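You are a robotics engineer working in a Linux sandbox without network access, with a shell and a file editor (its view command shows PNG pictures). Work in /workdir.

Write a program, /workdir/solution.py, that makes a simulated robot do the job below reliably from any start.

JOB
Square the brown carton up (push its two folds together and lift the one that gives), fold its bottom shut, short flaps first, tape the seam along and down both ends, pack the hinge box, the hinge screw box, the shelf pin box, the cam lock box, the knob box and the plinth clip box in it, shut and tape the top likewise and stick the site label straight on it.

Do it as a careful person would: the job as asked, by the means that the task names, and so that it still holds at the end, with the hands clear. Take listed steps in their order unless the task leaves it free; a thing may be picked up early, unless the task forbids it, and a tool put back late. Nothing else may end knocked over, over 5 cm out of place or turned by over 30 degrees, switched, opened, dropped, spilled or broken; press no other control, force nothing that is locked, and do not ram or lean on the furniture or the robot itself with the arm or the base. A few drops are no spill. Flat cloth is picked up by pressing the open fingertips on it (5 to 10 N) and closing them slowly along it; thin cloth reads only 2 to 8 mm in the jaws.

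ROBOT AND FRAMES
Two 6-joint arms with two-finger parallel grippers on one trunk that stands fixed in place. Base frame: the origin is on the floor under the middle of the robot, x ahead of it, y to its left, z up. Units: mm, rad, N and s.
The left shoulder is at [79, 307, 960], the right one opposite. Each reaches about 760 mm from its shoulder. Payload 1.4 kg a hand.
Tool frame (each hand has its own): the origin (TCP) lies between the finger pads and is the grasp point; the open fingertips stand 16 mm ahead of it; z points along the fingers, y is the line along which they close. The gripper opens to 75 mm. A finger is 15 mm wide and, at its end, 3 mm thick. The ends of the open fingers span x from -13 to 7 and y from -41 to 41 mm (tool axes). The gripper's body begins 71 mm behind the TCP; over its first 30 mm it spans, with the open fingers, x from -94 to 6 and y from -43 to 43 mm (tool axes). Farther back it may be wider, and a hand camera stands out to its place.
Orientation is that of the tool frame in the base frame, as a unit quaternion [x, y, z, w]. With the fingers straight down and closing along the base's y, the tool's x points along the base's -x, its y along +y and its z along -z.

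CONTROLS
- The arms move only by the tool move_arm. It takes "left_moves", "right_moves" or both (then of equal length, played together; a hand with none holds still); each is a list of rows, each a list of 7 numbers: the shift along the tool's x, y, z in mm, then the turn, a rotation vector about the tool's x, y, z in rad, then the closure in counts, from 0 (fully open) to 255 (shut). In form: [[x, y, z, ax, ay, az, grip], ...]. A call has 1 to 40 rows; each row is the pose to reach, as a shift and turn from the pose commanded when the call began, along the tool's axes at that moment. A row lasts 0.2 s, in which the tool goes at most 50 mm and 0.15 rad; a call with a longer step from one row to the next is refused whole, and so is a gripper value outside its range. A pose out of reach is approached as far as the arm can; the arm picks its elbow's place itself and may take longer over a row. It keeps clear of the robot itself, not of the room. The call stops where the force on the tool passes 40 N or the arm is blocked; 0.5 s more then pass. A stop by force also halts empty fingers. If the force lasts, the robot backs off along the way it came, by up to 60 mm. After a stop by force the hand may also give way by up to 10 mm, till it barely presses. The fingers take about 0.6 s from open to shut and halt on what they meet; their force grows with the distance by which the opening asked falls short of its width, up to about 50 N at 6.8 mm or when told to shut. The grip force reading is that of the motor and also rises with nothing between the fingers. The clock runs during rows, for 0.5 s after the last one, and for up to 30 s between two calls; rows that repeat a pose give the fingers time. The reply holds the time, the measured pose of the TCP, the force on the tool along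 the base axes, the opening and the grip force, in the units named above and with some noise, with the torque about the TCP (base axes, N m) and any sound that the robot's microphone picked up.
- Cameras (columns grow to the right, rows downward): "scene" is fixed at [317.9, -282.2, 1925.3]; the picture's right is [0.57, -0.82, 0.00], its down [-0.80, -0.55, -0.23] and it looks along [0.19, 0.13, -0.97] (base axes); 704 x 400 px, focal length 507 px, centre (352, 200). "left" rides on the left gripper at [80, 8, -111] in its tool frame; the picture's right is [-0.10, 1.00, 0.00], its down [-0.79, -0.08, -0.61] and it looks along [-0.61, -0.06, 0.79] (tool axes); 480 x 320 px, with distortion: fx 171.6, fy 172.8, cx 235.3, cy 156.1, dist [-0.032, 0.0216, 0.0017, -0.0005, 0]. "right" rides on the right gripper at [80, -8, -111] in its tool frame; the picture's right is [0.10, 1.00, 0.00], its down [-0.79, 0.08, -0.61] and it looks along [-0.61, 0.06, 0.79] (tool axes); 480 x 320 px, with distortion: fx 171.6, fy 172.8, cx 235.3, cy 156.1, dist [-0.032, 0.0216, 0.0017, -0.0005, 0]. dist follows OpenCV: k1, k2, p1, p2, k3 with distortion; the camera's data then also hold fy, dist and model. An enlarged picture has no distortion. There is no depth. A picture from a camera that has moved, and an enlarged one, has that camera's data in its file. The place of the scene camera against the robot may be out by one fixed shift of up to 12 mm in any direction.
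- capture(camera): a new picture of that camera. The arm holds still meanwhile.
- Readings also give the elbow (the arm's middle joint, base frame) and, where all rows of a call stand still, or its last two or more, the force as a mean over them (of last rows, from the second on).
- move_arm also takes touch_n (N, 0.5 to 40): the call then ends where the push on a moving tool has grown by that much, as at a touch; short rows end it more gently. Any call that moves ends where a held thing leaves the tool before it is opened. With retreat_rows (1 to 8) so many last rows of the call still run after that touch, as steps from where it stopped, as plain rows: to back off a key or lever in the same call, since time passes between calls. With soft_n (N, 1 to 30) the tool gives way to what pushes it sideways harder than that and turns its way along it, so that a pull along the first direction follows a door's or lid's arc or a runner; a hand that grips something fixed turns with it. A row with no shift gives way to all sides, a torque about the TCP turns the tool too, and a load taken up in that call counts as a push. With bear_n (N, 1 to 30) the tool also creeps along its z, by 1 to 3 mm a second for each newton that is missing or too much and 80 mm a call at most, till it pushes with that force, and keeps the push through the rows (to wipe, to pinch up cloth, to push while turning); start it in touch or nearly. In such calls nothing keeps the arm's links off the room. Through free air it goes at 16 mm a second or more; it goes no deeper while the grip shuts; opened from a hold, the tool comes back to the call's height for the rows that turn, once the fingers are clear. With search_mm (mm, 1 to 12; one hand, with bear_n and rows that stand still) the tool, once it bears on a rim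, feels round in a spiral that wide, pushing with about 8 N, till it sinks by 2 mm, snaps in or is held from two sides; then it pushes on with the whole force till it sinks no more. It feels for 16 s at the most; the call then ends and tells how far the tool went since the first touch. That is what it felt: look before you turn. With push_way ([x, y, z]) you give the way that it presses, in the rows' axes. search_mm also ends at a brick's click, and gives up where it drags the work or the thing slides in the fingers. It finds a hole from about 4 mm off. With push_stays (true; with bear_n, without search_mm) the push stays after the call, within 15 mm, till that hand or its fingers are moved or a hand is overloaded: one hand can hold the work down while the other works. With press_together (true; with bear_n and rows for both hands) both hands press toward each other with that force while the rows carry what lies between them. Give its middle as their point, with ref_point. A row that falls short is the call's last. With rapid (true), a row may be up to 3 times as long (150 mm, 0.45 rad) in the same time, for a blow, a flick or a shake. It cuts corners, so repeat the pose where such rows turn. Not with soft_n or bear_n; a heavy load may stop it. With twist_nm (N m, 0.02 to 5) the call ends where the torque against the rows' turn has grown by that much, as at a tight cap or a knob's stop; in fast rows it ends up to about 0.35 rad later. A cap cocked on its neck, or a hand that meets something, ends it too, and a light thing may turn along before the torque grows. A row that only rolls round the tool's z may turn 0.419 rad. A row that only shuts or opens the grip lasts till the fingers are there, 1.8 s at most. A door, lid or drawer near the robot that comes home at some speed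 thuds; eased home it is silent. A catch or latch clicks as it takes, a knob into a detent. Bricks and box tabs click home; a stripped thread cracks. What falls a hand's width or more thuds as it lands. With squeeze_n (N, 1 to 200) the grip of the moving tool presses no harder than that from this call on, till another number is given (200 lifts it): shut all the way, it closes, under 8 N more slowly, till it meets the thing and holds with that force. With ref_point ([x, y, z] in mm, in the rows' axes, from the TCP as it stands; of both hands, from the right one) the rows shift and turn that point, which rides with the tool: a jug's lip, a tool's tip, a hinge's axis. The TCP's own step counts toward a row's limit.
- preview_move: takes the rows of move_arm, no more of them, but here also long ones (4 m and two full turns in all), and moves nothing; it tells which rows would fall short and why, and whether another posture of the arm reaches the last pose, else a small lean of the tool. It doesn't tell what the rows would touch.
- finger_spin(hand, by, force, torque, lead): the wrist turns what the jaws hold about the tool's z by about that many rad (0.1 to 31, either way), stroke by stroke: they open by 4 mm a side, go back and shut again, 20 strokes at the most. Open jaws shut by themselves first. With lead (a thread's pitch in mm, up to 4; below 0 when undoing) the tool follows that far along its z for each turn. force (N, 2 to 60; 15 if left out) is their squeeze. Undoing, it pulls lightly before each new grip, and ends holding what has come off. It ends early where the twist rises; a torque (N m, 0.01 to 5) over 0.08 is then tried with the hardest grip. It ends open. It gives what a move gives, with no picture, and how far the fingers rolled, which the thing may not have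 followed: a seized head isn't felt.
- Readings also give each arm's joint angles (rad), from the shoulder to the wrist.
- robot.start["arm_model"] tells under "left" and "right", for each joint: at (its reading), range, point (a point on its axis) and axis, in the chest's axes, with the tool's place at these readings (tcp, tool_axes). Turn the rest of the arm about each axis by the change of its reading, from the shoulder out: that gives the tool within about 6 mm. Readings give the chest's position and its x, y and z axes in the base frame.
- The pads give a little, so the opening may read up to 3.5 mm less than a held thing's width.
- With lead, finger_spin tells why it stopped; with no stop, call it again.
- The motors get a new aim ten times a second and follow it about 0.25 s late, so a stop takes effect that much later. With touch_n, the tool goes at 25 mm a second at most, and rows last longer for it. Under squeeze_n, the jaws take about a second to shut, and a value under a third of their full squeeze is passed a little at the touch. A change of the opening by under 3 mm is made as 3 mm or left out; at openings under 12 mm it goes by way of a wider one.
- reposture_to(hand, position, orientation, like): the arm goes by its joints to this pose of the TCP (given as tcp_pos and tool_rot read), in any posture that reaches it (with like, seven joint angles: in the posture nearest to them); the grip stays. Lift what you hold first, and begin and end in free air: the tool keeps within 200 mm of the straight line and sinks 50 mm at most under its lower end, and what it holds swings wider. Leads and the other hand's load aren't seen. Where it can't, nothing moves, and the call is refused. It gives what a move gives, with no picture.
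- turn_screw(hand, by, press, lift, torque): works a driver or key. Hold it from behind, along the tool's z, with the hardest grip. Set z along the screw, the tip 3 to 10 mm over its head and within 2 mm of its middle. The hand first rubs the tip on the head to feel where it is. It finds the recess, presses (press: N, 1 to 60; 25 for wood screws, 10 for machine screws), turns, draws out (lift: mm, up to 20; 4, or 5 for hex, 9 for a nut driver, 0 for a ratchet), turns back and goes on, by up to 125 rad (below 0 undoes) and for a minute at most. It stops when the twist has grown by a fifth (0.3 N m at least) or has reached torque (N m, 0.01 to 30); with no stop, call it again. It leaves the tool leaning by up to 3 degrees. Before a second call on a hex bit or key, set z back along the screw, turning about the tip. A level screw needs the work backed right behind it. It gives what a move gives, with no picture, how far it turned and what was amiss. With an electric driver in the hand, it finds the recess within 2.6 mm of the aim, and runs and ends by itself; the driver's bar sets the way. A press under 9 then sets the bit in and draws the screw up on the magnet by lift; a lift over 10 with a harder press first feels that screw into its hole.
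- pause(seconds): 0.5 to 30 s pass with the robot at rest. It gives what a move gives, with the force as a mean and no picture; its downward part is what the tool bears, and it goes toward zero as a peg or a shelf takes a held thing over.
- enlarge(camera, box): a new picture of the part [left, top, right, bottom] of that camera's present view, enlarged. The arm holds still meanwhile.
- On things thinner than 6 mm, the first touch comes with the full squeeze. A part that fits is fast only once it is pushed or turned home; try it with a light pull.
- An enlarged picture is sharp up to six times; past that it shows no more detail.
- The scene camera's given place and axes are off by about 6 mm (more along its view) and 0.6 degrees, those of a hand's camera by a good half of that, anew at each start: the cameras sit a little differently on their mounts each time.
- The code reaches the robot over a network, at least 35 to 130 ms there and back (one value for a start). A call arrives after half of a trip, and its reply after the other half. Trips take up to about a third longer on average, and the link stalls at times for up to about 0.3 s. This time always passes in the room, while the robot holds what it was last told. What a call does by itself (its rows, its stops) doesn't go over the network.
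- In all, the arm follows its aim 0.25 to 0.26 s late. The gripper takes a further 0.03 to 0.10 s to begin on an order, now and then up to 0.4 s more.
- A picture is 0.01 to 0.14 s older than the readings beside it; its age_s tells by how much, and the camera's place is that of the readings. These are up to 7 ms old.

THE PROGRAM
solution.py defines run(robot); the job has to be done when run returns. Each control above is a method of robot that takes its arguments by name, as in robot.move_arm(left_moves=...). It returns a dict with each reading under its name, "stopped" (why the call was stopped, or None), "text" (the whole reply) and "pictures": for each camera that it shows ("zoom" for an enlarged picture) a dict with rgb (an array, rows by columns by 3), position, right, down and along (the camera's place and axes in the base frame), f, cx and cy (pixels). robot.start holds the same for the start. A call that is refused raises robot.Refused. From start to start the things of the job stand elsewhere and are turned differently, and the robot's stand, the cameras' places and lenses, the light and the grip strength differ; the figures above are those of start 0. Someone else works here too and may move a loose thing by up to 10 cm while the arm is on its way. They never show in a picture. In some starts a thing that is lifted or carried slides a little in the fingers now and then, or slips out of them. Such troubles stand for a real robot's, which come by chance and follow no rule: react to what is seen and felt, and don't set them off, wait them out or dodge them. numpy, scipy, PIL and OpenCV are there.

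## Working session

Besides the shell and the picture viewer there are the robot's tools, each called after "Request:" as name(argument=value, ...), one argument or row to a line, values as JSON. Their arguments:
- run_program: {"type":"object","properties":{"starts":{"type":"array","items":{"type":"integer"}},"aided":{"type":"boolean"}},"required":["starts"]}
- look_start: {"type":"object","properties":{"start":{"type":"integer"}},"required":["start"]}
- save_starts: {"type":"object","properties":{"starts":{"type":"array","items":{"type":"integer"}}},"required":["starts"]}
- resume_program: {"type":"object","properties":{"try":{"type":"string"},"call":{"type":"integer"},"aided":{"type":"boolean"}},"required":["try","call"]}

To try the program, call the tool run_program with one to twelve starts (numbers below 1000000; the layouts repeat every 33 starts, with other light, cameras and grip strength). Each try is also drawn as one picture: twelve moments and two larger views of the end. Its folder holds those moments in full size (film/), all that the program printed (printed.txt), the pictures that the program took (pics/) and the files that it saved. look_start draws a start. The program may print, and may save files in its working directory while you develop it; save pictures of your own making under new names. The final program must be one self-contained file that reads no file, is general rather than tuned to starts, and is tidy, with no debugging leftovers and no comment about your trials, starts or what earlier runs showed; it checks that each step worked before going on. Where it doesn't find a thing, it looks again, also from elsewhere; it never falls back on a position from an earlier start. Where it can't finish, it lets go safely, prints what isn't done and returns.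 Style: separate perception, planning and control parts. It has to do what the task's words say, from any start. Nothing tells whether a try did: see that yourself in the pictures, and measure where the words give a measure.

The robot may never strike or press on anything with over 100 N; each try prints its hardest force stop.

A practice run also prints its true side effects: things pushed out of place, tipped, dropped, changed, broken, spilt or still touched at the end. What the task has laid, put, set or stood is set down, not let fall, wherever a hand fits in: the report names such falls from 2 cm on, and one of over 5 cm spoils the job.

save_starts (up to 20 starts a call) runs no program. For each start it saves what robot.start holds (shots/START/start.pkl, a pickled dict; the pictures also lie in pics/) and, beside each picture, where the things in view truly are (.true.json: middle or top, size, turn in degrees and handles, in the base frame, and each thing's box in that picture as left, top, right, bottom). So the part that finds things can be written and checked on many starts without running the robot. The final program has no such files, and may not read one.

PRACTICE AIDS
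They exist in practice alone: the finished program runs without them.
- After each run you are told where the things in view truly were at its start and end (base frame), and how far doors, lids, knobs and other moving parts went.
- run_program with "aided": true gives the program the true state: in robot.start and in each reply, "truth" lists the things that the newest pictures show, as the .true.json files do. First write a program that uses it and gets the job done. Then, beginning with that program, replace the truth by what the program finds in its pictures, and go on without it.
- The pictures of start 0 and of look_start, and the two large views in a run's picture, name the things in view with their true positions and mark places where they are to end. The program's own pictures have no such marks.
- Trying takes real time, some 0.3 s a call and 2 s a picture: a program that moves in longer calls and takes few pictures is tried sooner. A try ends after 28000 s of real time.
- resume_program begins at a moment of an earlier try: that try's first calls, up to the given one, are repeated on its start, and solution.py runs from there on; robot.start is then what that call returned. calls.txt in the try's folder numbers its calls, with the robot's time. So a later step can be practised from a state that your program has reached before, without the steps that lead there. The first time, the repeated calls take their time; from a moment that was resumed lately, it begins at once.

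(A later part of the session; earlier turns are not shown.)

```bash
cd /workdir/dev; cat p_skills.py
```

```text
# ======================================================================================
# Control: the steps of the job
# ======================================================================================

class Skill:
    """What all steps of the job have in common."""

    def __init__(self, job):
        self.job, self.rig, self.world, self.eyes, self.planner = job, job.rig, job.world, job.eyes, job.planner
        self.carton, self.gun, self.left, self.right = job.world.carton, job.world.gun, job.rig.left, job.rig.right

    def approach(self, thing, *manoeuvres, among_boxes=False):
        """Go to where the manoeuvres begin, look at the thing once more and shift them to match."""
        before, middle = thing.place, thing.corners().mean(0)
        log('plan', *map(dm, manoeuvres))  # dev
        if min(manoeuvre.ease for manoeuvre in manoeuvres) < 0:
            raise Trouble(f"the hands have no room to work on the {thing.name}")
        self.line_up(manoeuvres, middle)
        stood = [hand.aim for hand in self.rig.hands.values()]
        self.eyes.find(thing)
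        shift, angle = before.gap(thing.place)
        if shift > 12 or angle > 6 * DEG:
            raise Trouble(f"the {thing.name} is not where it was")
        if among_boxes and self.eyes.boxes_moved():
            raise Trouble("a box is not where it was")
        if stood != [hand.aim for hand in self.rig.hands.values()]:
            self.line_up(manoeuvres, middle)
        return [each.varied(frame=thing.place @ before.inv() @ each.frame) for each in manoeuvres]

    def line_up(self, manoeuvres, point):
        """Take the hands to where the manoeuvres begin; an idle hand gives way and watches a point."""
        first, second = (self.rig.hands[side] for side in (manoeuvres[0].side, other(manoeuvres[0].side)))
        if not second.busy:
            self.eyes.give_way(second, point, manoeuvres[0].balls(first.arm))
        for manoeuvre in manoeuvres:
            self.rig.travel(self.rig.hands[manoeuvre.side], manoeuvre.outline()[0], self.world.blocks())

    def together(self, plans, speed, steps_of):
        self.rig.move(speed, settle=2, **{plan.side: steps_of(plan) for plan in plans})

    def look_at_carton(self, spread_doubt=1.0, flap_doubt=3.0, **expected):
        """Locate the carton, whose spread and flaps may differ by so many degrees from what is expected."""
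        vars(self.carton).update(expected, doubt=np.append(spread_doubt, np.broadcast_to(flap_doubt, 4)) * DEG)
        self.eyes.find(self.carton)
        self.carton.doubt = np.minimum(self.carton.doubt, 3 * DEG)
        carton_truth()  # dev

    def pinch(self, hand, step, squeeze, way_back):
        """Shut the fingers on a flap."""
        self.rig.move(20, settle=4, squeeze_n=squeeze, **{hand.side: step})
        if not 1.5 < hand.gap < 7:
            self.rig.move(100, **{hand.side: [40.0, 40.0, *way_back]})
            raise Trouble("the fingers missed the flap")

    def pick(self, thing, grasp, up):
        """Take hold of a thing and lift it; returns the grasp as it was made."""
        return self.lift(thing, self.seize(thing, grasp), up)

    def seize(self, thing, grasp):
        grasp, = self.approach(thing, grasp)
        hand = self.rig.hands[grasp.side]
        self.rig.move(100, settle=1, **{hand.side: grasp.at(0, grasp.opening)})
        self.rig.move(15, settle=4, squeeze_n=thing.SQUEEZE, **{hand.side: grasp.at(0, SHUT)})
        if not hand.holds(thing):
            self.rig.move(**{hand.side: [grasp.opening] * 3 + grasp.outline()[:1]})
            raise Trouble(f"the fingers did not close on the {thing.name} as they should")
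        thing.taken_from, thing.loose = thing.home, False
        hand.take(thing, grasp)
        return grasp

    def lift(self, thing, grasp, up):
        hand = self.rig.hands[grasp.side]
        self.rig.move(70, **{hand.side: grasp.at(up, SHUT)})
        st('lifted', [hand.side])  # dev
        if not hand.holds(thing):
            raise Trouble(f"the {thing.name} slipped out of the fingers")
        return grasp

    def put(self, thing, grasp):
        """From above the grasp's frame: set the thing down there, rise and see that it lies there."""
        hand = self.rig.hands[grasp.side]
        self.rig.move(70, settle=2, **{hand.side: grasp.at(-1, SHUT)})
        hand.set_free()
        thing.loose, thing.place = True, grasp.frame
        self.rig.move(**{hand.side: [grasp.at(0, SHUT), *[grasp.opening] * 3, grasp.outline()[0]]})
        self.eyes.find(thing)

    def bring(self, thing, grasp):
        self.rig.travel(self.rig.hands[grasp.side], grasp.at(grasp.rise, SHUT), self.world.blocks())
        self.put(thing, grasp)

    def recover(self, hands):
        """After a trouble: stop pushing, back off, and put what is still held back where it was taken."""
        for hand in hands:
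            if hand.thing and not hand.holds(hand.thing):
                hand.thing.fell(hand.place_of_load(self.world.height))
                hand.set_free()
        self.rig.stop_pushing(hands)
        for hand in hands:
            if not hand.thing:
                self.rig.let_go(hand)
        for hand in hands * 2:
            if hand.thing:
                with contextlib.suppress(Trouble):
                    self.bring(hand.thing, hand.grasp)

    def give_up(self):
        """Let go of everything; what can't be put back is lowered till it rests on something."""
        self.recover([self.left, self.right])
        for hand in self.left, self.right:
            if hand.thing:
                with contextlib.suppress(Trouble):
                    drop = hand.at.p[2] - self.world.height - 25
                    self.rig.move(25, touch_n=12, **{hand.side: hand.at.moved(-EZ * drop)})
                self.rig.let_go(hand)


class Squarer(Skill):
    """Opens the flat carton into a square tube."""

    def __init__(self, job):
        super().__init__(job)
        self.height, self.push, self.good_enough = 8.5, 18.0, Planner.GOOD

    def square(self):
        while self.carton.spread < Carton.STILL_FLAT and self.make_room():
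            pass
        anchor, fork, _ = self.planner.squaring()
        fork, anchor = self.approach(self.carton, fork, anchor, among_boxes=True)
        self.rig.move(80, left=anchor.landing(), right=fork.entry())
        if self.carton.spread < Carton.STILL_FLAT:
            self.pop(anchor, fork)
        self.overbend(anchor, fork)
        self.look_at_carton(15)
        if self.carton.spread < 82 * DEG:
            raise Trouble("the carton springs back")

    def look_again(self):
        """After a trouble the carton may stand open by any angle."""
        self.carton.doubt = vec(10, 1, 1, 1, 1) * DEG
        self.carton.other_states = [self.carton.opened(spread * DEG, 0) for spread in (2, 20, 40, 65, 90)]
        self.eyes.find(self.carton)
        self.carton.doubt = np.minimum(self.carton.doubt, 2 * DEG)

    def make_room(self):
        """Move the gun and the flat carton if the hands need it; True if the carton should be judged again."""
        gun_place, carton_place = self.planner.making_room(self.good_enough)
        if gun_place:
            self.job.taper.lay_gun(gun_place)
        if carton_place:
            self.slide(carton_place)
        self.good_enough /= 3
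        return carton_place and self.good_enough > 0.04

    def slide(self, goal):
        plans = self.approach(self.carton, *self.planner.sliding(goal))
        self.together(plans, 60, lambda plan: [plan.at(0, 0), plan.at(0, 0, 6)])
        self.together(plans, 60, lambda plan: [plan.at(0, 0, 6, 1.7), plan.at(1, 0, 6, 2.3)])
        self.together(plans, 60, lambda plan: [plan.at(1, 0, 6), plan.at(1, 0), plan.at(1, 50)])
        self.look_at_carton(1, 0.5, place=goal)

    def bend(self, anchor, fork, spreads, **state):
        pushes = [max(0.0, fork.force(spread)[0] - 1.5) for spread in spreads]
        self.rig.move(80, settle=2, left=[anchor.at(0, 0, push, 8, **state) for push in pushes],
                      right=[fork.on(spread, shifted=state.get("shifted", 0), down=1) for spread in spreads])

    def pop(self, anchor, fork):
        """Push the two folds together and lift the right one; what is felt sets the next attempt."""
        _, y, z = self.meet_fold(fork)
        self.rig.move(60, left=anchor.at(0, 0, 7, 9), right=fork.at(y, z, 9))
        flat = self.span()
        log('   flat', flat, fork.frame.inv() @ self.right.at @ Fork.PAD_END, fork.frame.inv() @ self.left.at @ TIP_CORNER)  # dev
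        if flat > 385:
            self.rig.move(60, settle=5, left=[anchor.at(0, 0, push - 1, 10) for push in (9, self.push)],
                          right=[fork.at(y, z + 24, push, 0.5 - push / 18) for push in (9, self.push)])
        if self.span() < 380:
            self.height -= 1.5
            raise Trouble("a finger slipped over the fold")
        self.bend(anchor, fork, (20, 28, 36, 45))
        log('   span', flat - self.span())  # dev
        if not 7 < flat - self.span() < 32:
            self.height, self.push = self.height + 0.9, min(self.push + 4, 26)
            raise Trouble("the carton did not open")
        vars(self.carton).update(vars(self.carton.opened(40 * DEG, 0)))

    def span(self):
        return np.linalg.norm(self.right.at @ Fork.PAD_END - self.left.at @ TIP_CORNER)

    def meet_fold(self, fork):
        """Feel for the table, then bring the fingertip against the end of the fold; returns where it is."""
        def tip_after(*points):
            self.rig.move(40, settle=2, right=[fork.at(*point) for point in points])
            return fork.frame.inv() @ self.right.at @ Fork.PAD_END

        wanted = tip_after((-306, 8), (-306, -3, 0, -3))[2] + self.height
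        aimed = 2 * wanted - tip_after((-306, wanted), (-297, wanted))[2]
        return tip_after((-280, aimed))

    def overbend(self, anchor, fork):
        """Bend the walls well past square, since they spring back."""
        spread = max(75.0, self.carton.spread / DEG)
        self.bend(anchor, fork, np.linspace(self.carton.spread / DEG, spread, 5))
        fork = fork.seated(self.right.at, spread)
        vars(self.carton).update(vars(self.carton.opened(88 * DEG, fork.shift)))
        self.rig.move(40, 0.2, left=anchor.shifting(),
                      right=[fork.on(spread, 0.8, share, down=1) for share in (0, 0, 0.8, 1, 1)])
        self.bend(anchor, fork, (90, 100, 108), shifted=1, clear=1)
        fork = fork.seated(self.right.at, 108)
        self.rig.move(150, left=[anchor.at(0, 0, 0, 5, 1, 1), *anchor.leaving()], right=fork.on(108, 0.4, 1, down=6))
        self.rig.move(80, settle=30, right=[fork.on(each, 0.4, 1, down=5) for each in (115, 123, 131, 139)])
        easing = (135, 0), (120, 0), (105, 2), (90, 8), (85, 50)
        self.rig.move(80, right=[fork.on(each, 0, 1, off) for each, off in easing])


class Turner(Skill):
    """Stands the carton up and lays it down."""

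    def stand_up(self):
        if not self.carton.lying:
            return
        plan, = self.approach(self.carton, self.planner.standing_up(self.carton), among_boxes=True)
        self.carton.other_states = [self.carton.supposed(lying=False, place=plan.frame.stepped(plan.landing))]
        self.rig.move(100, right=plan.entry() + plan.hooking())
        self.pinch(self.right, plan.pinch(), 25, plan.hooking()[::-1] + plan.entry()[::-1])
        self.expect(self.carton.supposed(lying=False, place=plan.goal.stepped(plan.landing)))
        self.rig.move(120, settle=3, right=plan.carrying())
        self.rig.move(35, settle=2, right=plan.tipping())
        self.rig.move(80, right=plan.leaving())
        self.look_at_carton(8, 10)
        if self.carton.lying:
            raise Trouble("the carton did not stand up")

    def lay_down(self):
        if self.carton.lying:
            return
        plans = self.approach(self.carton, *self.planner.laying_down(), among_boxes=True)
        self.together(plans, 40, lambda plan: [plan.at(0, 0, off=12), plan.at(0, 0, off=-2), plan.at(0, 0, push=6)])
        self.expect(self.carton.laid_down(plans[0].goal))
        self.together(plans, 100, lambda plan: plan.lifting(6))
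        st('hang'); peek()  # dev
        self.together(plans, 80, lambda plan: plan.lowering(6))
        self.together(plans, 80, lambda plan: [plan.at(1, 90), plan.at(1, 90, off=40)])
        self.look_at_carton(2, 5)
        if not self.carton.lying:
            raise Trouble("the carton did not lie down")

    def expect(self, state):
        """The carton should get into this state, but it may stay as it is."""
        vars(self.carton).update(vars(state), other_states=(self.carton.supposed(),))

    def straighten(self):
        """Draw the standing carton back to its work place if it has strayed from there."""
        drag = self.planner.dragging()
        if drag and drag.ease > 0.2:
            drag, = self.approach(self.carton, drag)
            hand, goal = self.rig.hands[drag.side], drag.at(1, 0, SHUT).pose
            self.rig.move(100, **{hand.side: drag.at(0, 0, 45)})
            self.pinch(hand, drag.at(0, 0, SHUT), 35, drag.outline()[:1])
            self.rig.move(40, 0.2, settle=2, **{hand.side: goal})
            self.rig.move(40, 0.2, settle=2, **{hand.side: goal @ hand.at.inv() @ goal})
            self.carton.place = drag.goal @ drag.frame.inv() @ self.carton.place
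            self.rig.move(120, **{hand.side: [goal, 45.0, 45.0, drag.outline()[-1]]})
            self.look_at_carton(3, 5)


class Folder(Skill):
    """Folds the flaps of the end that faces up, the short ones first."""

    def look_again(self):
        """After a trouble, long flaps that nothing holds have sprung up, and any flap may be partly bent."""
        if self.carton.taped:
            return self.look_at_carton()
        doubt = vec(6, 20, 20, 15, 15) * DEG
        sprung = np.minimum(self.carton.flaps, vec(90, 90, 51, 51) * DEG)
        vars(self.carton).update(doubt=doubt, other_states=(self.carton.supposed(flaps=sprung, doubt=doubt),))
        self.eyes.find(self.carton)
        self.carton.doubt = np.minimum(doubt, 3 * DEG)

    def plan(self, kind, flap, **given):
        return self.planner.suit(kind(self.carton.crease(flap), **given), self.carton)

    def bend_short_flaps(self):
        right, left = self.approach(self.carton, self.plan(RightFlap, Carton.RIGHT), self.plan(LeftFlap, Carton.LEFT))
        straddle = self.plan(Straddle, Carton.RIGHT, inward=1)
        log('plan', dm(straddle))  # dev
        self.rig.move(100, left=left.backing(), right=right.entry())
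        self.pinch(self.right, right.on(0, 0, SHUT), 25, right.entry()[:1])
        self.rig.move(60, 0.4, right=right.bending())
        self.rig.move(60, settle=3, right=right.pushing())
        st('right flap'); peek()  # dev
        self.rig.move(80, right=[*right.leaving(), *straddle.entry(), straddle.bracing()])
        st('braced'); peek()  # dev
        self.rig.move(100, left=left.rising())
< truncated lines 296-313 >
...t(*row) for row in Straddle.SQUEEZING[3:]])
        st('squeezed', ['right']); peek()  # dev
        self.rig.move(100, right=[straddle.at(*row) for row in Straddle.LEAVING])
        self.carton.flaps[Carton.LEFT] = 82 * DEG
        self.look_at_carton(4, (10, 3, 3, 3))

    def long_flap(self, kind, which):
        return self.plan(kind, which, start=self.carton.flaps[which] / DEG)

    def crease_far_flap(self):
        """Where the right flap can't be overbent, the right hand keeps it down till the far flap reaches over it."""
        flap = self.long_flap(FarFlap, Carton.FAR)
        if self.carton.other_end_shut:
            hold, flap = self.approach(self.carton, self.plan(HoldDown, Carton.RIGHT), flap)
            self.take_flap(flap)
            self.rig.move(60, settle=1, right=[hold.at(35), hold.at(0, 4)])
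            self.rig.move(80, left=flap.bending(flap.start, 45))
            st('far 45'); peek()  # dev
            self.rig.move(100, right=[hold.at(0), hold.at(100)])
            self.finish_crease(flap, 45)
        else:
            self.eyes.watch(self.right, self.carton.top().p)
            flap, = self.approach(self.carton, flap)
            self.take_flap(flap)
            self.finish_crease(flap, flap.start)

    def take_flap(self, flap):
        self.rig.move(100, left=flap.at(flap.start, 40))
        self.pinch(self.left, flap.at(flap.start), 35, flap.outline()[:1])
        self.rig.move(80, left=flap.at(flap.start, down=10))

    def finish_crease(self, flap, angle):
        self.rig.move(80, settle=3, left=flap.bending(angle, 80))
        st('80', ['left']); peek()  # dev
        self.rig.move(80, left=[flap.at(each, down=down) for each, down in ((70, 8), (60, 5), (50, 2), (40, 0))])
        self.rig.move(100, left=[20.0, 20.0, flap.outline()[-1]])
        self.carton.flaps[[Carton.RIGHT, Carton.FAR]] = 84 * DEG, 40 * DEG
        self.look_at_carton(3, (3, 3, 10, 10))

    def shut(self):
        """Bring both long flaps down; the left hand stays pressing them."""
        if self.carton.flaps[2:].min() > 72 * DEG:
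            press, = self.approach(self.carton, Press(self.carton.top()))
            self.rig.move(100, settle=1, left=press.outline())
        else:
            clasp, press = self.clasp(), Press(self.carton.top())
            self.rig.travel(self.left, press.at(40), self.world.blocks())
            self.rig.move(100, settle=1, left=press.outline()[1:], right=[clasp.at(0, force, 45) for force in (19, 0)])
            self.rig.move(right=clasp.at(60, 0, 45))
        self.left.busy, self.right.busy = True, False
        st('pressed', ['left']); log('   press', press.frame.inv() @ self.left.at @ TIP_CORNER); peek()  # dev
        if (press.frame.inv() @ self.left.at @ TIP_CORNER)[2] > 10:
            raise Trouble("the long flaps do not lie flat")

    def clasp(self):
        """The right hand takes both long flaps down and holds them flat; the left one helps if they stand high."""
        clasp = self.planner.suit(Clasp(self.carton.top()), self.carton)
        if self.carton.flaps[2:].min() > 46 * DEG:
            clasp, = self.approach(self.carton, clasp)
            self.rig.move(60, right=[clasp.at(*row) for row in ((48, 0), (30, 6), (17, 12))])
        else:
            clasp = self.hand_over(*self.approach(self.carton, clasp, self.long_flap(NearFlap, Carton.NEAR)))
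        self.rig.move(60, settle=1, right=clasp.at(0, 19, 45))
        st('flat')  # dev
        self.right.busy = True
        self.look_at_carton(3, 2, flaps=np.full(4, math.pi / 2))
        if self.eyes.long_flap_stands():
            raise Trouble("a long flap got away")
        return clasp

    def hand_over(self, clasp, flap):
        """The left hand folds the near flap and lets go when the right hand bears on both long flaps."""
        self.take_flap(flap)
        self.rig.move(80, left=flap.bending(flap.start, flap.end))
        self.left.busy, self.carton.flaps[Carton.NEAR] = True, flap.end * DEG
        self.look_at_carton(3, 2)
        clasp, self.left.busy = clasp.varied(frame=self.carton.top(), slant=0.3), False
        self.rig.travel(self.right, clasp.at(100), self.world.blocks())
        self.rig.move(60, settle=2, right=[clasp.at(*row) for row in ((48, 0), (32, 6), (17, 8))])
        st('clasp'); peek()  # dev
        self.rig.move(100, left=[flap.at(flap.end), 20.0, flap.outline()[-1]], right=clasp.at(17, 14))
        return clasp


class Taper(Skill):
    """Handles the tape gun."""

    seen_in_hand = None

    def lay_gun(self, goal):
        carry = self.pick(self.gun, self.planner.carrying_gun(goal), 18).laying()
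        self.rig.move(80, right=carry.at(18, SHUT))
        self.put(self.gun, carry)

    def park_gun(self):
        for _ in range(3):
            if place := self.planner.gun_parking():
                self.lay_gun(place)
            if not place or self.planner.holding_gun(self.gun.place).ease > 0.3:
                return

    def return_gun(self):
        self.lay_gun(self.planner.gun_return())
        shift, angle = self.gun.place.gap(self.gun.home)
        if shift > 43 or angle > 26 * DEG:
            raise Trouble("the tape gun does not lie as it was found")

    def tape(self):
        hold = self.job.persist(self.take_gun, functools.partial(self.eyes.find, self.gun))
        stroke, steady = self.start_strip(hold)
        stroke = self.lead(stroke, Stroke.FIRST_CORNER, Stroke.FIRST_HALF[0])
        stroke, first_laid = self.roll(stroke, Stroke.FIRST_HALF, -EZ * Stroke.TOP_PUSH)
        self.carton.taped |= self.rig.heard.count("rip") >= 3
        if not self.carton.taped:
            raise Trouble("the tape did not stick to the flaps")
        self.rig.move(120, settle=1, left=steady.entry())
        stroke, second_laid = self.roll(stroke, Stroke.SECOND_HALF, -EZ * Stroke.TOP_PUSH)
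        stroke = self.lead(stroke, Stroke.LAST_CORNER, Stroke.SINKING[0])
        stroke, end_laid = self.roll(stroke, Stroke.SINKING, -EY * Stroke.WALL_PUSH)
        self.rig.move(60, right=[stroke.at(*row) for row in Stroke.CUTTING])
        self.rig.move(100, right=[stroke.at(*row) for row in Stroke.LEAVING])
        self.rig.move(120, left=[steady.at(0), steady.at(60)])
        self.left.busy = False
        self.bring(self.gun, hold)
        if not (first_laid and second_laid and end_laid):
            raise Trouble("the strip of tape has a gap")

    def take_gun(self):
        if self.planner.holding_gun(self.gun.place).ease < 0.3:
            self.park_gun()
        hold = self.seize(self.gun, self.planner.holding_gun(self.gun.place))
        self.seen_in_hand = self.eyes.gun_in_hand(hold.grasp().inv())
        self.lift(self.gun, hold, hold.rise)
        self.line_up([self.planner.taping(hold.grasp())], self.carton.top().p)
        return hold

    def present_grasp(self, grasp):
        """The grasp, changed by as much as the gun has slid in the fingers since it was last seen."""
        before, self.seen_in_hand = self.seen_in_hand, self.eyes.gun_in_hand(self.seen_in_hand)
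        return grasp @ before @ self.seen_in_hand.inv()

    def start_strip(self, hold):
        """Tape the right wall; returns the stroke and the way to steady the carton for its second half."""
        self.approach(self.carton, self.planner.taping(hold.grasp()))
        stroke = self.planner.taping(self.present_grasp(hold.grasp()))
        steady = self.planner.steadying(stroke, self.carton)
        log('plan', dm(stroke), dm(steady))  # dev
        if min(stroke.ease, steady.ease + 0.5) < 0:
            raise Trouble("the hands have no room to run the tape")
        self.rig.move(60, right=[stroke.outline()[0], stroke.at(*Stroke.RISING[0])])
        stroke, laid = self.roll(stroke, Stroke.RISING, EY * Stroke.WALL_PUSH)
        if not laid:
            raise Trouble("the tape did not stick")
        return stroke, steady

    def lead(self, stroke, rows, landing):
        """Take the roller round a corner; returns the stroke suited to where the gun and the carton then are."""
        self.rig.move(60, settle=1, right=[self.right.at, *(stroke.at(*row) for row in rows)])
        stroke = stroke.varied(grasp=self.present_grasp(stroke.grasp))
        _, yielded, higher = self.carton.top().inv() @ stroke.frame.p
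        if abs(yielded) > 8:
            self.look_at_carton()
            stroke = stroke.varied(frame=self.carton.top().moved(EZ * higher))
        self.rig.move(60, right=[stroke.at(*rows[-1]), stroke.at(*landing)])
        return stroke

    def roll(self, stroke, rows, force):
        """Roll along a face, trimming the aim of the soft arm.

        Returns the stroke shifted to where the face was felt, and whether tape was heard to run out unbroken.
        """
        way, trim = force / np.linalg.norm(force), np.zeros(3)
        self.rig.heard.clear()
        for row in rows:
            self.rig.move(60, right=stroke.at(*row, force, trim))
            error = stroke.roller(self.right.at) - (0, *row[:2])
            log('   roller', row, 'arms', round(Obstacles(World.STAND[:1], self.left.balls()).gaps(self.right.balls()[:-14]).min()), round(Obstacles(World.STAND[:1], self.left.balls()).gaps(self.right.balls()[-14:]).min()), I(error), 'trim', I(trim), 'push', stroke.frame.R.T @ self.right.push(stroke.grasp.inv() @ Gun.ROLLER))  # dev
            if np.abs(error).max() > 24:
                raise Trouble("the gun's roller has lost its way")
            stroke = stroke.varied(frame=stroke.frame.stepped(way * np.clip(error @ way, -8, 4)))
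            trim = trim - 0.5 * (error - way * (error @ way))
        return stroke, "rip" in self.rig.heard and "snap" not in self.rig.heard


class Packer(Skill):
    """Puts the boxes into the carton."""

    box = None

    def pack(self):
        for _ in range(4 * len(self.world.boxes)):
            if not self.world.loose_boxes():
                return
            self.job.persist(self.pack_next, self.look_again, 5)
        raise Trouble("a box cannot be brought within the right hand's reach")

    def look_again(self):
        """The box that was being handled may have fallen into the carton, onto its end or against another."""
        box = self.box
        if box.loose and self.carton.surrounds(box.place.p):
            box.loose = False
            self.carton.contents += (box,)
        elif box.loose:
            self.job.persist(functools.partial(self.eyes.find, box), self.topple)
        self.eyes.boxes_moved()

    def topple(self):
        self.eyes.glimpse(self.box)
        sweep = self.planner.sweeping(self.box)
        log('plan', dm(sweep), sweep.side, sweep.course, I(self.box.place.p))  # dev
        if sweep.ease > 0:
            self.line_up([sweep], self.box.place.p)
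            self.rig.move(60, **{sweep.side: sweep.outline()[1:]})
            self.box.place = self.box.place.moved(50 * vec(cos(sweep.course), sin(sweep.course), 0))

    def pack_next(self):
        """Stow the next box, or bring it to a place from which it can be stowed."""
        if not self.world.loose_boxes():
            return
        grasp, *laying = self.planner.next_box()
        self.box = grasp.box
        if laying:
            hand, idle = self.rig.hands[grasp.side], self.rig.hands[other(grasp.side)]
            self.eyes.give_way(idle, laying[0].frame.p, np.vstack([each.balls(hand.arm) for each in (grasp, *laying)]))
            self.pick(grasp.box, grasp, grasp.rise)
            self.bring(grasp.box, *laying)
        else:
            self.stow(self.pick(grasp.box, grasp, grasp.rise))

    def stow(self, grasp):
        box, opening = grasp.box, grasp.box.width + 6
        stow, = self.job.persist(lambda: self.approach(self.carton, self.planner.stowing(grasp)))
        self.rig.move(120, right=stow.at(45, SHUT))
        self.rig.move(50, settle=1, right=stow.at(-3, SHUT))
        st('down', ['right']); log('   off', stow.frame.R.T @ (self.right.at.p - stow.at(0, SHUT).pose.p))  # dev
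        if not self.right.holds(box) or self.right.at.gap(stow.at(0, SHUT).pose)[0] > 16:
            self.rig.move(120, right=[stow.at(45, SHUT), stow.above(SHUT)])
            raise Trouble(f"the {box.name} did not get down to its place in the carton")
        self.right.set_free()
        box.place = stow.frame @ stow.slot
        self.carton.contents += (box,)
        self.rig.move(120, right=[stow.at(0, SHUT), *[opening] * 3, stow.at(45, opening), stow.above(opening)])
        view = self.eyes.view("right"); cv2.imwrite(f'peek_{self.rig.robot.n:04d}.jpg', overlay(view, self.carton.contents)); t = self.rig.robot.truth.get(box.name)  # dev
        log('   missing', box.missing_from(view), 'slot', I(box.place.p), round(box.place.yaw / DEG), t and (t['centre'], t['yaw'], t.get('tilt')))  # dev


class Labeller(Skill):
    """Sticks the label on the shut carton."""

    def stick(self):
        label = self.world.label
        if not label.loose:
            return
        grasp, laying = self.planner.labelling()
        hand = self.rig.hands[grasp.side]
        self.pick(label, grasp, grasp.rise)
        laying = self.lined_up(*self.approach(self.carton, laying))
        self.rig.move(40, settle=1, **{hand.side: [laying.outline()[0], *laying.lowering()]})
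        hand.set_free()
        st('laid', [hand.side]); peek(laying.frame.p + (0, 0, 75), 100)  # dev
        self.rig.move(40, **{hand.side: [12.0] * 3 + laying.leaving()})

    def lined_up(self, laying):
        """The manoeuvre, shifted and turned by as much as the label is seen to hang off its course."""
        self.rig.hands[laying.side].load = Load()
        expected = laying.frame.stepped(laying.hover())
        hanging = HangingLabel(expected, laying.pitch)
        idle = self.rig.hands[other(laying.side)]
        self.eyes.watch(idle, hanging.corners().mean(0), distance=250, slope=42, bearing=90)
        self.eyes.find(hanging)
        if expected.gap(hanging.place)[1] < 2.2 * DEG:
            hanging.place = Pose(hanging.place.p, expected.R)
        self.world.label.place = laying.frame
        return laying.varied(frame=expected @ hanging.place.inv() @ laying.frame)

    def smooth(self):
        label = self.world.label
        self.eyes.find(label)
        dab, = self.approach(self.carton, self.planner.dabbing())
        self.rig.move(90, right=[*dab.dabs(), dab.outline()[0]])
        self.eyes.watch(self.right, dab.frame.p)
        self.eyes.find(self.carton)
        self.eyes.find(label)
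        corners = self.carton.top().inv() @ label.corners()
        askew = abs(wrap(label.place.yaw - self.carton.place.yaw - math.pi / 2, math.pi))
        log('   label', I(corners.mean(0)), askew / DEG, {k: v for k, v in self.rig.robot.truth.get('site label', {}).items() if k != 'box'})  # dev
        if askew > 5 * DEG or np.any(np.abs(corners[:, :2]) > (Carton.HALF_WIDTH + 2, Carton.HALF_LENGTH)):
            print(f"Not done well: the label is {askew / DEG:.0f} degrees askew or reaches over an edge.")
```

```bash
cd /workdir/dev; cat e_things.py
```

```text
# ======================================================================================
# Perception: the things of the job
# ======================================================================================

TABLE_HEIGHT = 740.0


class Thing:
    """Something on the table. Its place is a level frame on the table, or None while unknown."""

    colours = ()
    spacing, grid, enough, vaguest = 4.0, 3.0, 0.45, 2.0
    strays, turns = 140, np.arange(-48, 49, 8) * DEG
    loose, taken_from, other_states = True, None, ()

    def __init__(self, name, solids=()):
        self.name, self.shape, self.place = name, list(solids), None

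    @property
    def home(self):
        return self.taken_from or self.place

    def solids(self):
        """Convex solids, as corners in the frame of its place, that make up what is seen of it."""
        return self.shape

    def corners(self):
        return self.place @ np.vstack(self.solids())

    def blocks(self):
        corners = np.vstack(self.solids())
        return [Block(self.place, corners.min(0), corners.max(0))]

    def supposed(self, **changes):
        """A copy of it as it would be after these changes."""
        twin = copy.copy(self)
        vars(twin).update(changes)
        return twin

    def fell(self, place):
        """It has got out of a hand, and lies at about this place."""
        self.loose, self.place = True, place

    def evidence(self, view):
        return view.likeness(*self.colours)

    def fit(self, sights, frame):
        def solids_of(values):
            return [Pose.flat(*values[:2], frame.p[2], values[2]) @ solid for solid in self.solids()]
        return fit_shape(sights, solids_of, (*frame.p[:2], frame.yaw), (30, 30, 0.5), spacing=self.spacing)

    def adopt(self, values, height):
        self.place = Pose.flat(*values[:2], height, values[2])

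    def sights(self, views):
        return [(view, self.evidence(view)) for view in views]

    def spot(self, views, centre, half, yaws):
        """Search a wide part of the table and take the best match as its rough place; False if there is none."""
        score, place = search_shape(self.sights(views), self.solids(), centre, half, yaws, 1.5 * self.grid)[0]
        self.place = place if score > 0.0 else None
        self.last = round(score, 2)  # dev
        return self.place is not None

    def more_seeds(self, seeds):
        """Further places to start a fit from, if those that the search liked best gave no good one."""
        return [self.place]

    def locate(self, views, centre, half, yaws):
        """Search the views round a point of the table; take the best fit, if there is one, and return it."""
        sights = self.sights(views)
        found = search_shape(sights, self.solids(), centre, half, yaws, self.grid)
        seeds = [frame for score, frame in found if score > 0.05]
        fits = [self.fit(sights, frame) for frame in seeds[:3]]
        if all(fit.agreement < 0.8 for fit in fits):
            fits += [self.fit(sights, frame) for frame in self.more_seeds(seeds)]
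        last = [round(float(x), 2) for x in (found[0][0], *sorted([fit.agreement for fit in fits])[-1:])]; was = self.place  # dev
        best = max(fits, key=lambda fit: fit.agreement, default=None)
        if best:
            self.adopt(best.values, centre[2])
            last += [round(best.spread[:2].max(), 1)] * bool(best.spread[:2].max() > 1.5)  # dev
        seen(self, was, views, last, fits)  # dev
        return best


class Box(Thing):
    """A small printed box with rounded edges; x lies along its length."""

    KINDS = (("hinge box", "blue", (78, 52, 36)), ("hinge screw box", "red", (70, 46, 32)),
             ("shelf pin box", "yellow", (62, 42, 28)), ("cam lock box", "green", (74, 50, 34)),
             ("knob box", "black", (76, 46, 38)), ("plinth clip box", "orange", (68, 44, 34)))
    WEIGHT, SQUEEZE = 1.0, 16.0
    turns, faintest = np.arange(-90, 90, 15) * DEG, 0.45

    def __init__(self, name, colour, size):
        super().__init__(name)
        self.colours = (colour,)
        self.length, self.width, self.height = size

    @property
    def other_states(self):
        """It may have rolled over."""
        return [self.supposed(width=self.height, height=self.width)]

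    def solids(self):
        half = vec(self.length, self.width, self.height) / 2 - 0.75
        return [cuboid(-half, half) + EZ * self.height / 2]

    def evidence(self, view):
        """Its colour, with the gaps that its print leaves filled."""
        colour = super().evidence(view)
        filled = np.zeros_like(colour)
        for outline in cv2.findContours((colour > 0.6).astype(np.uint8), cv2.RETR_EXTERNAL, cv2.CHAIN_APPROX_SIMPLE)[0]:
            if self.radius(view, outline) < 70:
                fill_hull(filled, outline[:, 0], 0.8)
        return np.maximum(colour, filled)

    @staticmethod
    def radius(view, outline):
        """How large an outline in a view is at the height of the boxes."""
        middle, radius = cv2.minEnclosingCircle(outline)
        return radius * view.mm_per_pixel(view.at_height(middle, TABLE_HEIGHT + 30))

    def single_out(self, views, centre, half, yaws):
        """Of the patches of its colour, take the one that has its outline; False if none has."""
        unvisited, fits = [(view, np.minimum(evidence, 0.9)) for view, evidence in self.sights(views)], []
        while len(fits) < 5 and all(fit.agreement < 0.7 for fit in fits):
            _, self.place = search_shape(unvisited, self.solids(), centre, half, yaws, 1.5 * self.grid)[0]
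            for view, evidence in unvisited:
                fill_hull(evidence, view.project(self.corners()), 0.3)
            middle = self.corners().mean(0)
            nearest = sorted(views, key=lambda view: (not view.sees(middle), view.mm_per_pixel(middle)))
            fits.append(self.locate(nearest[:5], self.place.p, (25, 25), yaws))
        best = max(fits, key=lambda fit: fit.agreement * (fit.spread[:2].max() < self.vaguest))
        self.adopt(best.values, centre[2])
        self.last = [f'{fit.agreement:.2f}' for fit in fits]  # dev
        return best.agreement > self.enough

    def ends(self):
        """Its place, and the same turned end for end."""
        return self.place, self.place @ Pose.flat(0, 0, 0, math.pi)

    def load(self, place):
        """The box as the load of a hand in whose tool frame it has this place."""
        middle, half = EZ * self.height / 2, vec(self.length, self.width, 0) / 2 - 14
        centres = middle + half * list(itertools.product((-1, 0, 1), (-1, 1), [0]))
        return Load(placed(place, balls_at(centres, self.height / 2 + 3)), self.WEIGHT, place @ middle)

    def missing_from(self, view):
        """True if its place is open to view and it isn't there."""
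        pixels = view.project(plane_grid(self.place.moved(EZ * self.height), (self.length / 2.5, self.width / 2.5), 4))
        seen = sample(view.hidden, pixels, 1.0) < 0.5
        return seen.mean() > 0.3 and sample(self.evidence(view), pixels)[seen].mean() < self.faintest


class DarkBox(Box):
    """The black box. Shadows can be as dark, but their edges are soft."""

    lookalikes, faintest = (), 0.25

    def evidence(self, view):
        """Darkness against the table round it, unclipped so that sharp edges stand out, with its print filled in."""
        red, blue, light = view.tone
        grey = ramp(np.hypot(red, blue), 0.25, 0.12)
        table = np.percentile(np.append(light[(grey > 0.9) & (view.hidden < 0.5)], 0), 70)
        dark = (grey * np.clip(np.clip(table, -0.5, 0) - light, 0, 1.6)).astype(np.float32)
        for corners in self.lookalikes:
            fill_hull(dark, view.project(corners), 0.0)
        filled = np.zeros_like(dark)
        for level in (0.3, 0.6):
            for outline in cv2.findContours((dark > level).astype(np.uint8), cv2.RETR_LIST, cv2.CHAIN_APPROX_SIMPLE)[0]:
                if cv2.contourArea(outline, oriented=True) > 0 and self.radius(view, outline) < 32:
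                    fill_hull(filled, outline[:, 0], 0.9)
        return np.maximum(dark, filled)

    def more_seeds(self, seeds):
        shifts = (0, 0, 0), (0, 15, 0), (0, -15, 0), (17, 0, 0), (-17, 0, 0)
        return [self.place, *(seed.stepped(shift) for seed in seeds for shift in shifts)]


class Carton(Thing):
    """The carton. In its own frame y runs along the seam and z toward the end being worked on.

    While it lies, that end faces the robot. Its spread is the angle between its walls, and its
    flaps are the angles of the left, right, near and far flap of that end.
    """

    HALF_LENGTH, HALF_WIDTH, HALF_HEIGHT, FLAP = 122.0, 87.0, 51.0, 85.0
    LEFT, RIGHT, NEAR, FAR = range(4)
    STILL_FLAT = 10 * DEG
    contents = ()
    colours = ("brown",)
    spacing, grid = 8.0, 5.0

    def __init__(self):
        super().__init__("carton")
        self.lying, self.taped, self.other_end_shut = True, False, False
        self.spread, self.flaps = 2 * DEG, np.zeros(4)
        self.doubt = np.full(5, 0.01)

    def depth(self):
        """From the middle of its walls to its other end."""
        return self.HALF_HEIGHT + (2 if self.other_end_shut else self.FLAP)

    def middle(self):
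        """Its own frame, in that of its place."""
        if self.lying:
            return Pose((0, 0, 4 + 85 * math.sin(self.spread)), turn(EY, -math.pi / 2))
        return Pose((0, 0, self.depth()))

    def base(self):
        """While it lies: the frame under the middle of the wall that rests on the table."""
        return self.place.stepped((0, 85 * math.cos(self.spread), 0))

    def opened(self, spread, shift):
        """While it lies: how it would be with another spread, and shifted to the right."""
        return self.supposed(spread=spread, place=self.base().stepped((0, -shift - 85 * math.cos(spread), 0)))

    def laid_down(self, edge):
        """How it would lie with its shut end away from the robot and the end of its lowest flap at this frame."""
        return self.supposed(lying=True, taped=False, other_end_shut=True, spread=math.pi - self.spread,
                             flaps=np.zeros(4), place=edge.stepped((self.FLAP + self.HALF_HEIGHT, 0, 0)))

    def standing(self, place, other_end_shut):
        return self.supposed(lying=False, spread=math.pi / 2, place=place, other_end_shut=other_end_shut)

    def top(self):
        """While it stands: the frame at the middle of the long flaps' creases."""
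        return self.place.stepped((0, 0, self.depth() + self.HALF_HEIGHT))

    def crease(self, flap):
        """While it stands: the frame at the middle of a flap's crease, turned like its wall."""
        across, along = self.spans()
        x, y, _ = (along, -along, -across, across)[flap]
        short = flap in (self.LEFT, self.RIGHT)
        return self.top() @ Pose.flat(x, y, -4 * short, (self.spread - math.pi / 2) * short)

    def spans(self):
        """From its middle to the far wall and to the left wall."""
        sine = math.sin(self.spread)
        return vec(2 + 84 * sine, -85 * math.cos(self.spread), 0), EY * (120 + sine)

    def panels(self):
        """Each wall with its two flaps: their frames in that of its place, and two corners of each."""
        across, along = self.spans()
        for centre, half, height, flap in zip((along, -along, -across, across), (across, -across, along, -along),
                                              (47, 47, 51, 51), self.flaps):
            wall, width = self.middle() @ Pose.aimed(centre, EZ, half), np.linalg.norm(half)
            leaf = (3 - width, -2, 0), (width - 3, 2, self.FLAP)
            yield wall, (-width, -2, -height), (width, 2, height)
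            yield wall @ Pose((0, 0, height), turn(EX, flap)), *leaf
            yield wall @ Pose((0, 0, -height), turn(EX, math.pi / (1 + self.other_end_shut))), *leaf

    def solids(self):
        return [frame @ cuboid(low, high) for frame, low, high in self.panels()]

    def blocks(self):
        """Its panels; till it is shut, also its flaps where they would be had they sprung up again."""
        panels = list(self.panels())
        if self.flaps.min() < 80 * DEG and self.flaps.max() > 20 * DEG:
            panels += list(self.supposed(flaps=np.zeros(4)).panels())[1::3]
        return [Block(self.place @ frame, low, high) for frame, low, high in panels]

    def surrounds(self, point):
        return np.all(np.abs(self.place.inv() @ point)[:2] < (self.HALF_WIDTH, self.HALF_LENGTH))

    def screens(self, eye, point):
        """The corners of each panel that may hide a point from an eye."""
        frames = [(self.place @ frame, cuboid(low, high)) for frame, low, high in self.panels()]
        return [frame @ corners for frame, corners in frames if np.prod((frame.inv() @ [eye, point])[:, 1]) < 0]

    def looks_sprung(self, flap, views):
        """From 0 to 1: how brown it is beyond the shut carton's outline, where this flap would show if it stood up."""
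        frame, low, high = list(self.supposed(flaps=np.full(4, 52 * DEG)).panels())[3 * flap + 1]
        shown = [np.zeros(150)]
        for view in views:
            beyond = np.zeros_like(view.hidden)
            fill_hull(beyond, view.project(self.place @ frame @ cuboid(low, high)))
            fill_hull(beyond, view.project(self.supposed(flaps=np.full(4, 78 * DEG)).corners()), 0.0)
            shown.append(self.evidence(view)[beyond > view.hidden])
        return np.concatenate(shown).mean()

    def balls(self):
        """Small balls all over its board, in the base frame."""
        shares = np.array(list(itertools.product(np.linspace(0, 1, 7), [0.5], (0, 0.5, 1))))
        grids = [self.place @ frame @ (low * (1 - shares) + high * shares) for frame, low, high in self.panels()]
        return balls_at(np.vstack(grids), 3.0)

    def fit(self, sights, frame):
        def solids_of(values):
            place = Pose.flat(*values[:2], frame.p[2], values[2])
            return [place @ solid for solid in self.supposed(spread=values[3], flaps=values[4:]).solids()]
        return fit_shape(sights, solids_of, (*frame.p[:2], frame.yaw, self.spread, *self.flaps),
                         (30, 30, 0.3, *self.doubt), (20, 12, 6, 3), self.spacing)

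    def adopt(self, values, height):
        super().adopt(values, height)
        self.spread, self.flaps = values[3], values[4:]


class Gun(Thing):
    """The tape gun, lying on its plate; x runs from its handle to its head.

    After a fall it may lie flipped about its handle, with the plate hiding a part of the roll.
    """

    MIDDLE_HEIGHT, HANDLE_Y = 30.0, -20.0
    ROLL, ROLL_RADIUS, ROLLER = vec(31.5, 5, 30), 53.0, vec(136, -55.5, 30)
    WEIGHT, BALANCE, SQUEEZE = 4.6, vec(10, 0, 30), 200.0
    width = 22.0
    colours = ("scarlet", "amber")
    spacing, grid = 6.0, 4.0
    strays, turns = 280, np.arange(-180, 180, 9) * DEG
    flipped = False

    def __init__(self):
        super().__init__("tape gun")

    def own_frame(self, place):
        return place @ Pose().swung(vec(0, self.HANDLE_Y, self.MIDDLE_HEIGHT), EX, math.pi * self.flipped)

    def solids(self):
        roll = np.vstack([ring(self.ROLL_RADIUS, 24) + self.ROLL + EZ * z for z in (-24, 24.5)])
        parts = roll[roll[:, 1] > -12] if self.flipped else roll, cuboid((-156, -31, 18), (-31, -9, 45))
        return [self.own_frame(Pose()) @ part for part in parts]

    def fell(self, place):
        super().fell(place)
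        self.other_states = [self.supposed(flipped=not self.flipped)]

    def load(self, place):
        """The gun as the load of a hand in whose tool frame it has this place."""
        frame = self.own_frame(place)
        balls = [balls_at(ring(26, 6) + self.ROLL, 33), balls_at([self.ROLLER + EZ * z for z in (-16, 0, 16)], 14),
                 [(100, -35, 22, 20)], balls_at([(x, self.HANDLE_Y, 30) for x in range(-50, -150, -30)], 18)]
        return Load(placed(frame, np.vstack(balls)), self.WEIGHT, frame @ self.BALANCE)

    @classmethod
    def in_hand(cls, view, place):
        """The gun's place in the tool frame, going by its red hub in a view that is given in that frame.

        From the place given it may have turned about the pads and slid along itself.
        """
        hub, red = ring(35.5, 24) + cls.ROLL + EZ * 26, view.rgb[..., 0] + np.float32(1)

        def slid(values):
            return Pose(np.zeros(3), turn(EY, values[2])) @ place.stepped((*values[:2], 0))

        fit = fit_shape([(view, view.likeness("scarlet") * red / ndimage.maximum_filter(red, 15))],
                        lambda values: [slid(values) @ hub], np.zeros(3), (10, 4, 0.2), (25, 16, 10, 6, 3), 3.0)
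        log('   held', fit.values[:2], fit.values[2] / DEG, fit.agreement, 'roller', place.inv() @ slid(fit.values) @ cls.ROLLER - cls.ROLLER)  # dev
        return slid(fit.values) if fit.agreement > 0.5 else place

    def blocks(self):
        frame = self.own_frame(self.place)
        return [Block(frame, (-158, -32, 0), (-20, 0, 46)), Block(frame, (-20, -45, 0), (82, 57, 58)),
                Block(frame, (80, -70, 0), (150, -20, 58))]


class Label(Thing):
    """The site label on its feeder; x runs along it, away from its free end."""

    HEIGHT = 75.0
    FEEDER = (-34, -61, 0), (86, 61, 75)
    PINCH, FREE_LENGTH, SQUEEZE = vec(-39, 0, 75), 94.0, 25.0
    width, enough = 0.5, 0.5

    def __init__(self):
        super().__init__("site label", [cuboid((-57, -38, self.HEIGHT), (57, 38, self.HEIGHT + 0.3))])

    def evidence(self, view):
        """White paper, with its print filled in."""
        red, blue, light = view.tone
        paper = ramp(light, -0.45, 0.15) * ramp(np.hypot(red, blue), 0.25, 0.15)
        size = 2 * round(3.0 / view.mm_per_pixel(view.at_height(view.size / 2, 800))) + 1
        return cv2.morphologyEx(paper.astype(np.float32), cv2.MORPH_CLOSE, np.ones((min(size, 21),) * 2, np.uint8))

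    def blocks(self):
        return [Block(self.place, (-57, -38, 70), (0, 38, 76))]

    @staticmethod
    def droop(pitch):
        """The slope (degrees) at which it hangs from fingers of this pitch."""
        return pitch + 14 * math.cos(pitch * DEG)

    def load(self, place):
        """The label as the load of a hand in whose tool frame it has this place."""
        centres = [self.PINCH + (x, y, -x / 2) for x in (20, 60) for y in (-20, 20)]
        return Load(placed(place, balls_at(centres, 28)), 0.01)


class HangingLabel(Label):
    """The label as it hangs from fingers of some pitch."""

    enough, vaguest = 0.35, 5.0

    def __init__(self, place, pitch):
        super().__init__()
        slope = Pose(self.PINCH, turn(EY, self.droop(pitch) * DEG))
        self.place, self.shape = place, [slope @ cuboid((-17, -38, 0), (self.FREE_LENGTH, 38, 0.3))]

    def sights(self, views):
        """It hangs in a curve, which misleads least in the hand's camera that faces it."""
        return super().sights([view for view in views if view.camera in SIDES] or views)


class Card(Thing):
    """The leaning instruction card, known by its brown drawings; x points to its back."""

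    LEAN = Pose((0, 0, 0), turn(EY, 27 * DEG))
    DRAWINGS = ((148, 226), (49, 234), (-52, 237), (-151, 239),
                (148, 142), (49, 145), (-52, 135), (100, 53), (-102, 49))
    grid = 4.0

    def __init__(self):
        disc = Pose.aimed((0, 0, 0), EX, EY) @ ring(28)
        super().__init__("instruction card", [self.LEAN @ (disc + (0, y, z)) for y, z in self.DRAWINGS])

    def evidence(self, view):
        red, blue, _ = view.tone
        return (ramp(red, 0.02, 0.06) * ramp(blue, -0.03, -0.09)).astype(np.float32)

    def blocks(self):
        return [Block(self.place @ self.LEAN, (-5, -215, 0), (60, 215, 302))]


def table_colour(views, height):
    """The colour of the table: the commonest light grey where the work lies."""
    colours = []
    for view in views:
        pixels = view.project(plane_grid(Pose((500, -170, height)), (130, 420), 6))
        colours.append(sample(view.rgb, pixels)[sample(view.hidden, pixels, 1.0) < 0.1].astype(float))
    colours = np.vstack(colours)
    return np.median(colours[(np.ptp(colours, axis=1) < 0.27 * colours.max(1)) & (colours.max(1) > 60)], 0)


def table_edge(views, height, things):
    """The x of the table's near edge: the line, near the nearest thing, at which plain table ends in most views."""
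    nearest = min(thing.corners()[:, 0].min() + 35 * isinstance(thing, Carton) for thing in things)
    points = plane_grid(Pose((nearest - 45, -150, height)), (55, 450), 2)
    steps = np.zeros(points.shape[1])
    for view in views:
        pixels, hidden = view.project(points), view.hidden.copy()
        for thing in things:
            fill_hull(hidden, view.project(thing.corners()))
        red, blue, light = tone = np.array([sample(part.astype(np.float32), pixels) for part in view.tone])
        plain = ndimage.minimum_filter1d(sample(hidden, pixels, 1.0) < 0.1, 9, axis=1)
        plain &= np.roll((np.hypot(red, blue) < 0.08) & (np.abs(light) < 0.4), -5, axis=1)
        change = np.sum(np.clip(ndimage.gaussian_filter1d(tone, 1.0, axis=2, order=1), -0.03, 0.03) * plain, 1)
        steps += np.sqrt(np.linalg.norm(change, axis=0))
    return points[0, np.argmax(steps), 0]


class World:
    """What is known of the table and the things on it."""

    STAND = (Block(Pose(), (-70, -410, 800), (170, 410, 892)), Block(Pose(), (-70, -35, 800), (0, 35, 1800)),
             Block(Pose(), (5, 245, 870), (115, 355, 990)), Block(Pose(), (5, -355, 870), (115, -245, 990)))

    def __init__(self):
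        self.height, self.edge, self.leftmost = TABLE_HEIGHT, 170.0, 0.0
        self.carton, self.gun, self.label, self.card = Carton(), Gun(), Label(), Card()
        self.boxes = [(DarkBox if "black" in kind else Box)(*kind) for kind in Box.KINDS]
        self.surveyed = False

    def things(self):
        things = (self.carton, self.gun, self.label, self.card, *self.boxes)
        return [thing for thing in things if thing.place and thing.loose]

    def loose_boxes(self):
        return [box for box in self.boxes if box.loose]

    def blocks(self, *without):
        """Everything that the arms have to keep clear of; before the survey, all that might be there."""
        table, names = Pose((0, 0, self.height)), [thing.name for thing in without]
        blocks = [Block(table, (170, -1100, -60), (1100, 700, 0 if self.surveyed else 95)), *self.STAND]
        if self.label.place:
            blocks += [Block(self.label.home, *Label.FEEDER)]
        if not self.card.place:
            blocks += [Block(table, (580, -600, 0), (1000, 150, 280))]
        return blocks + [block for thing in self.things() if thing.name not in names for block in thing.blocks()]
```

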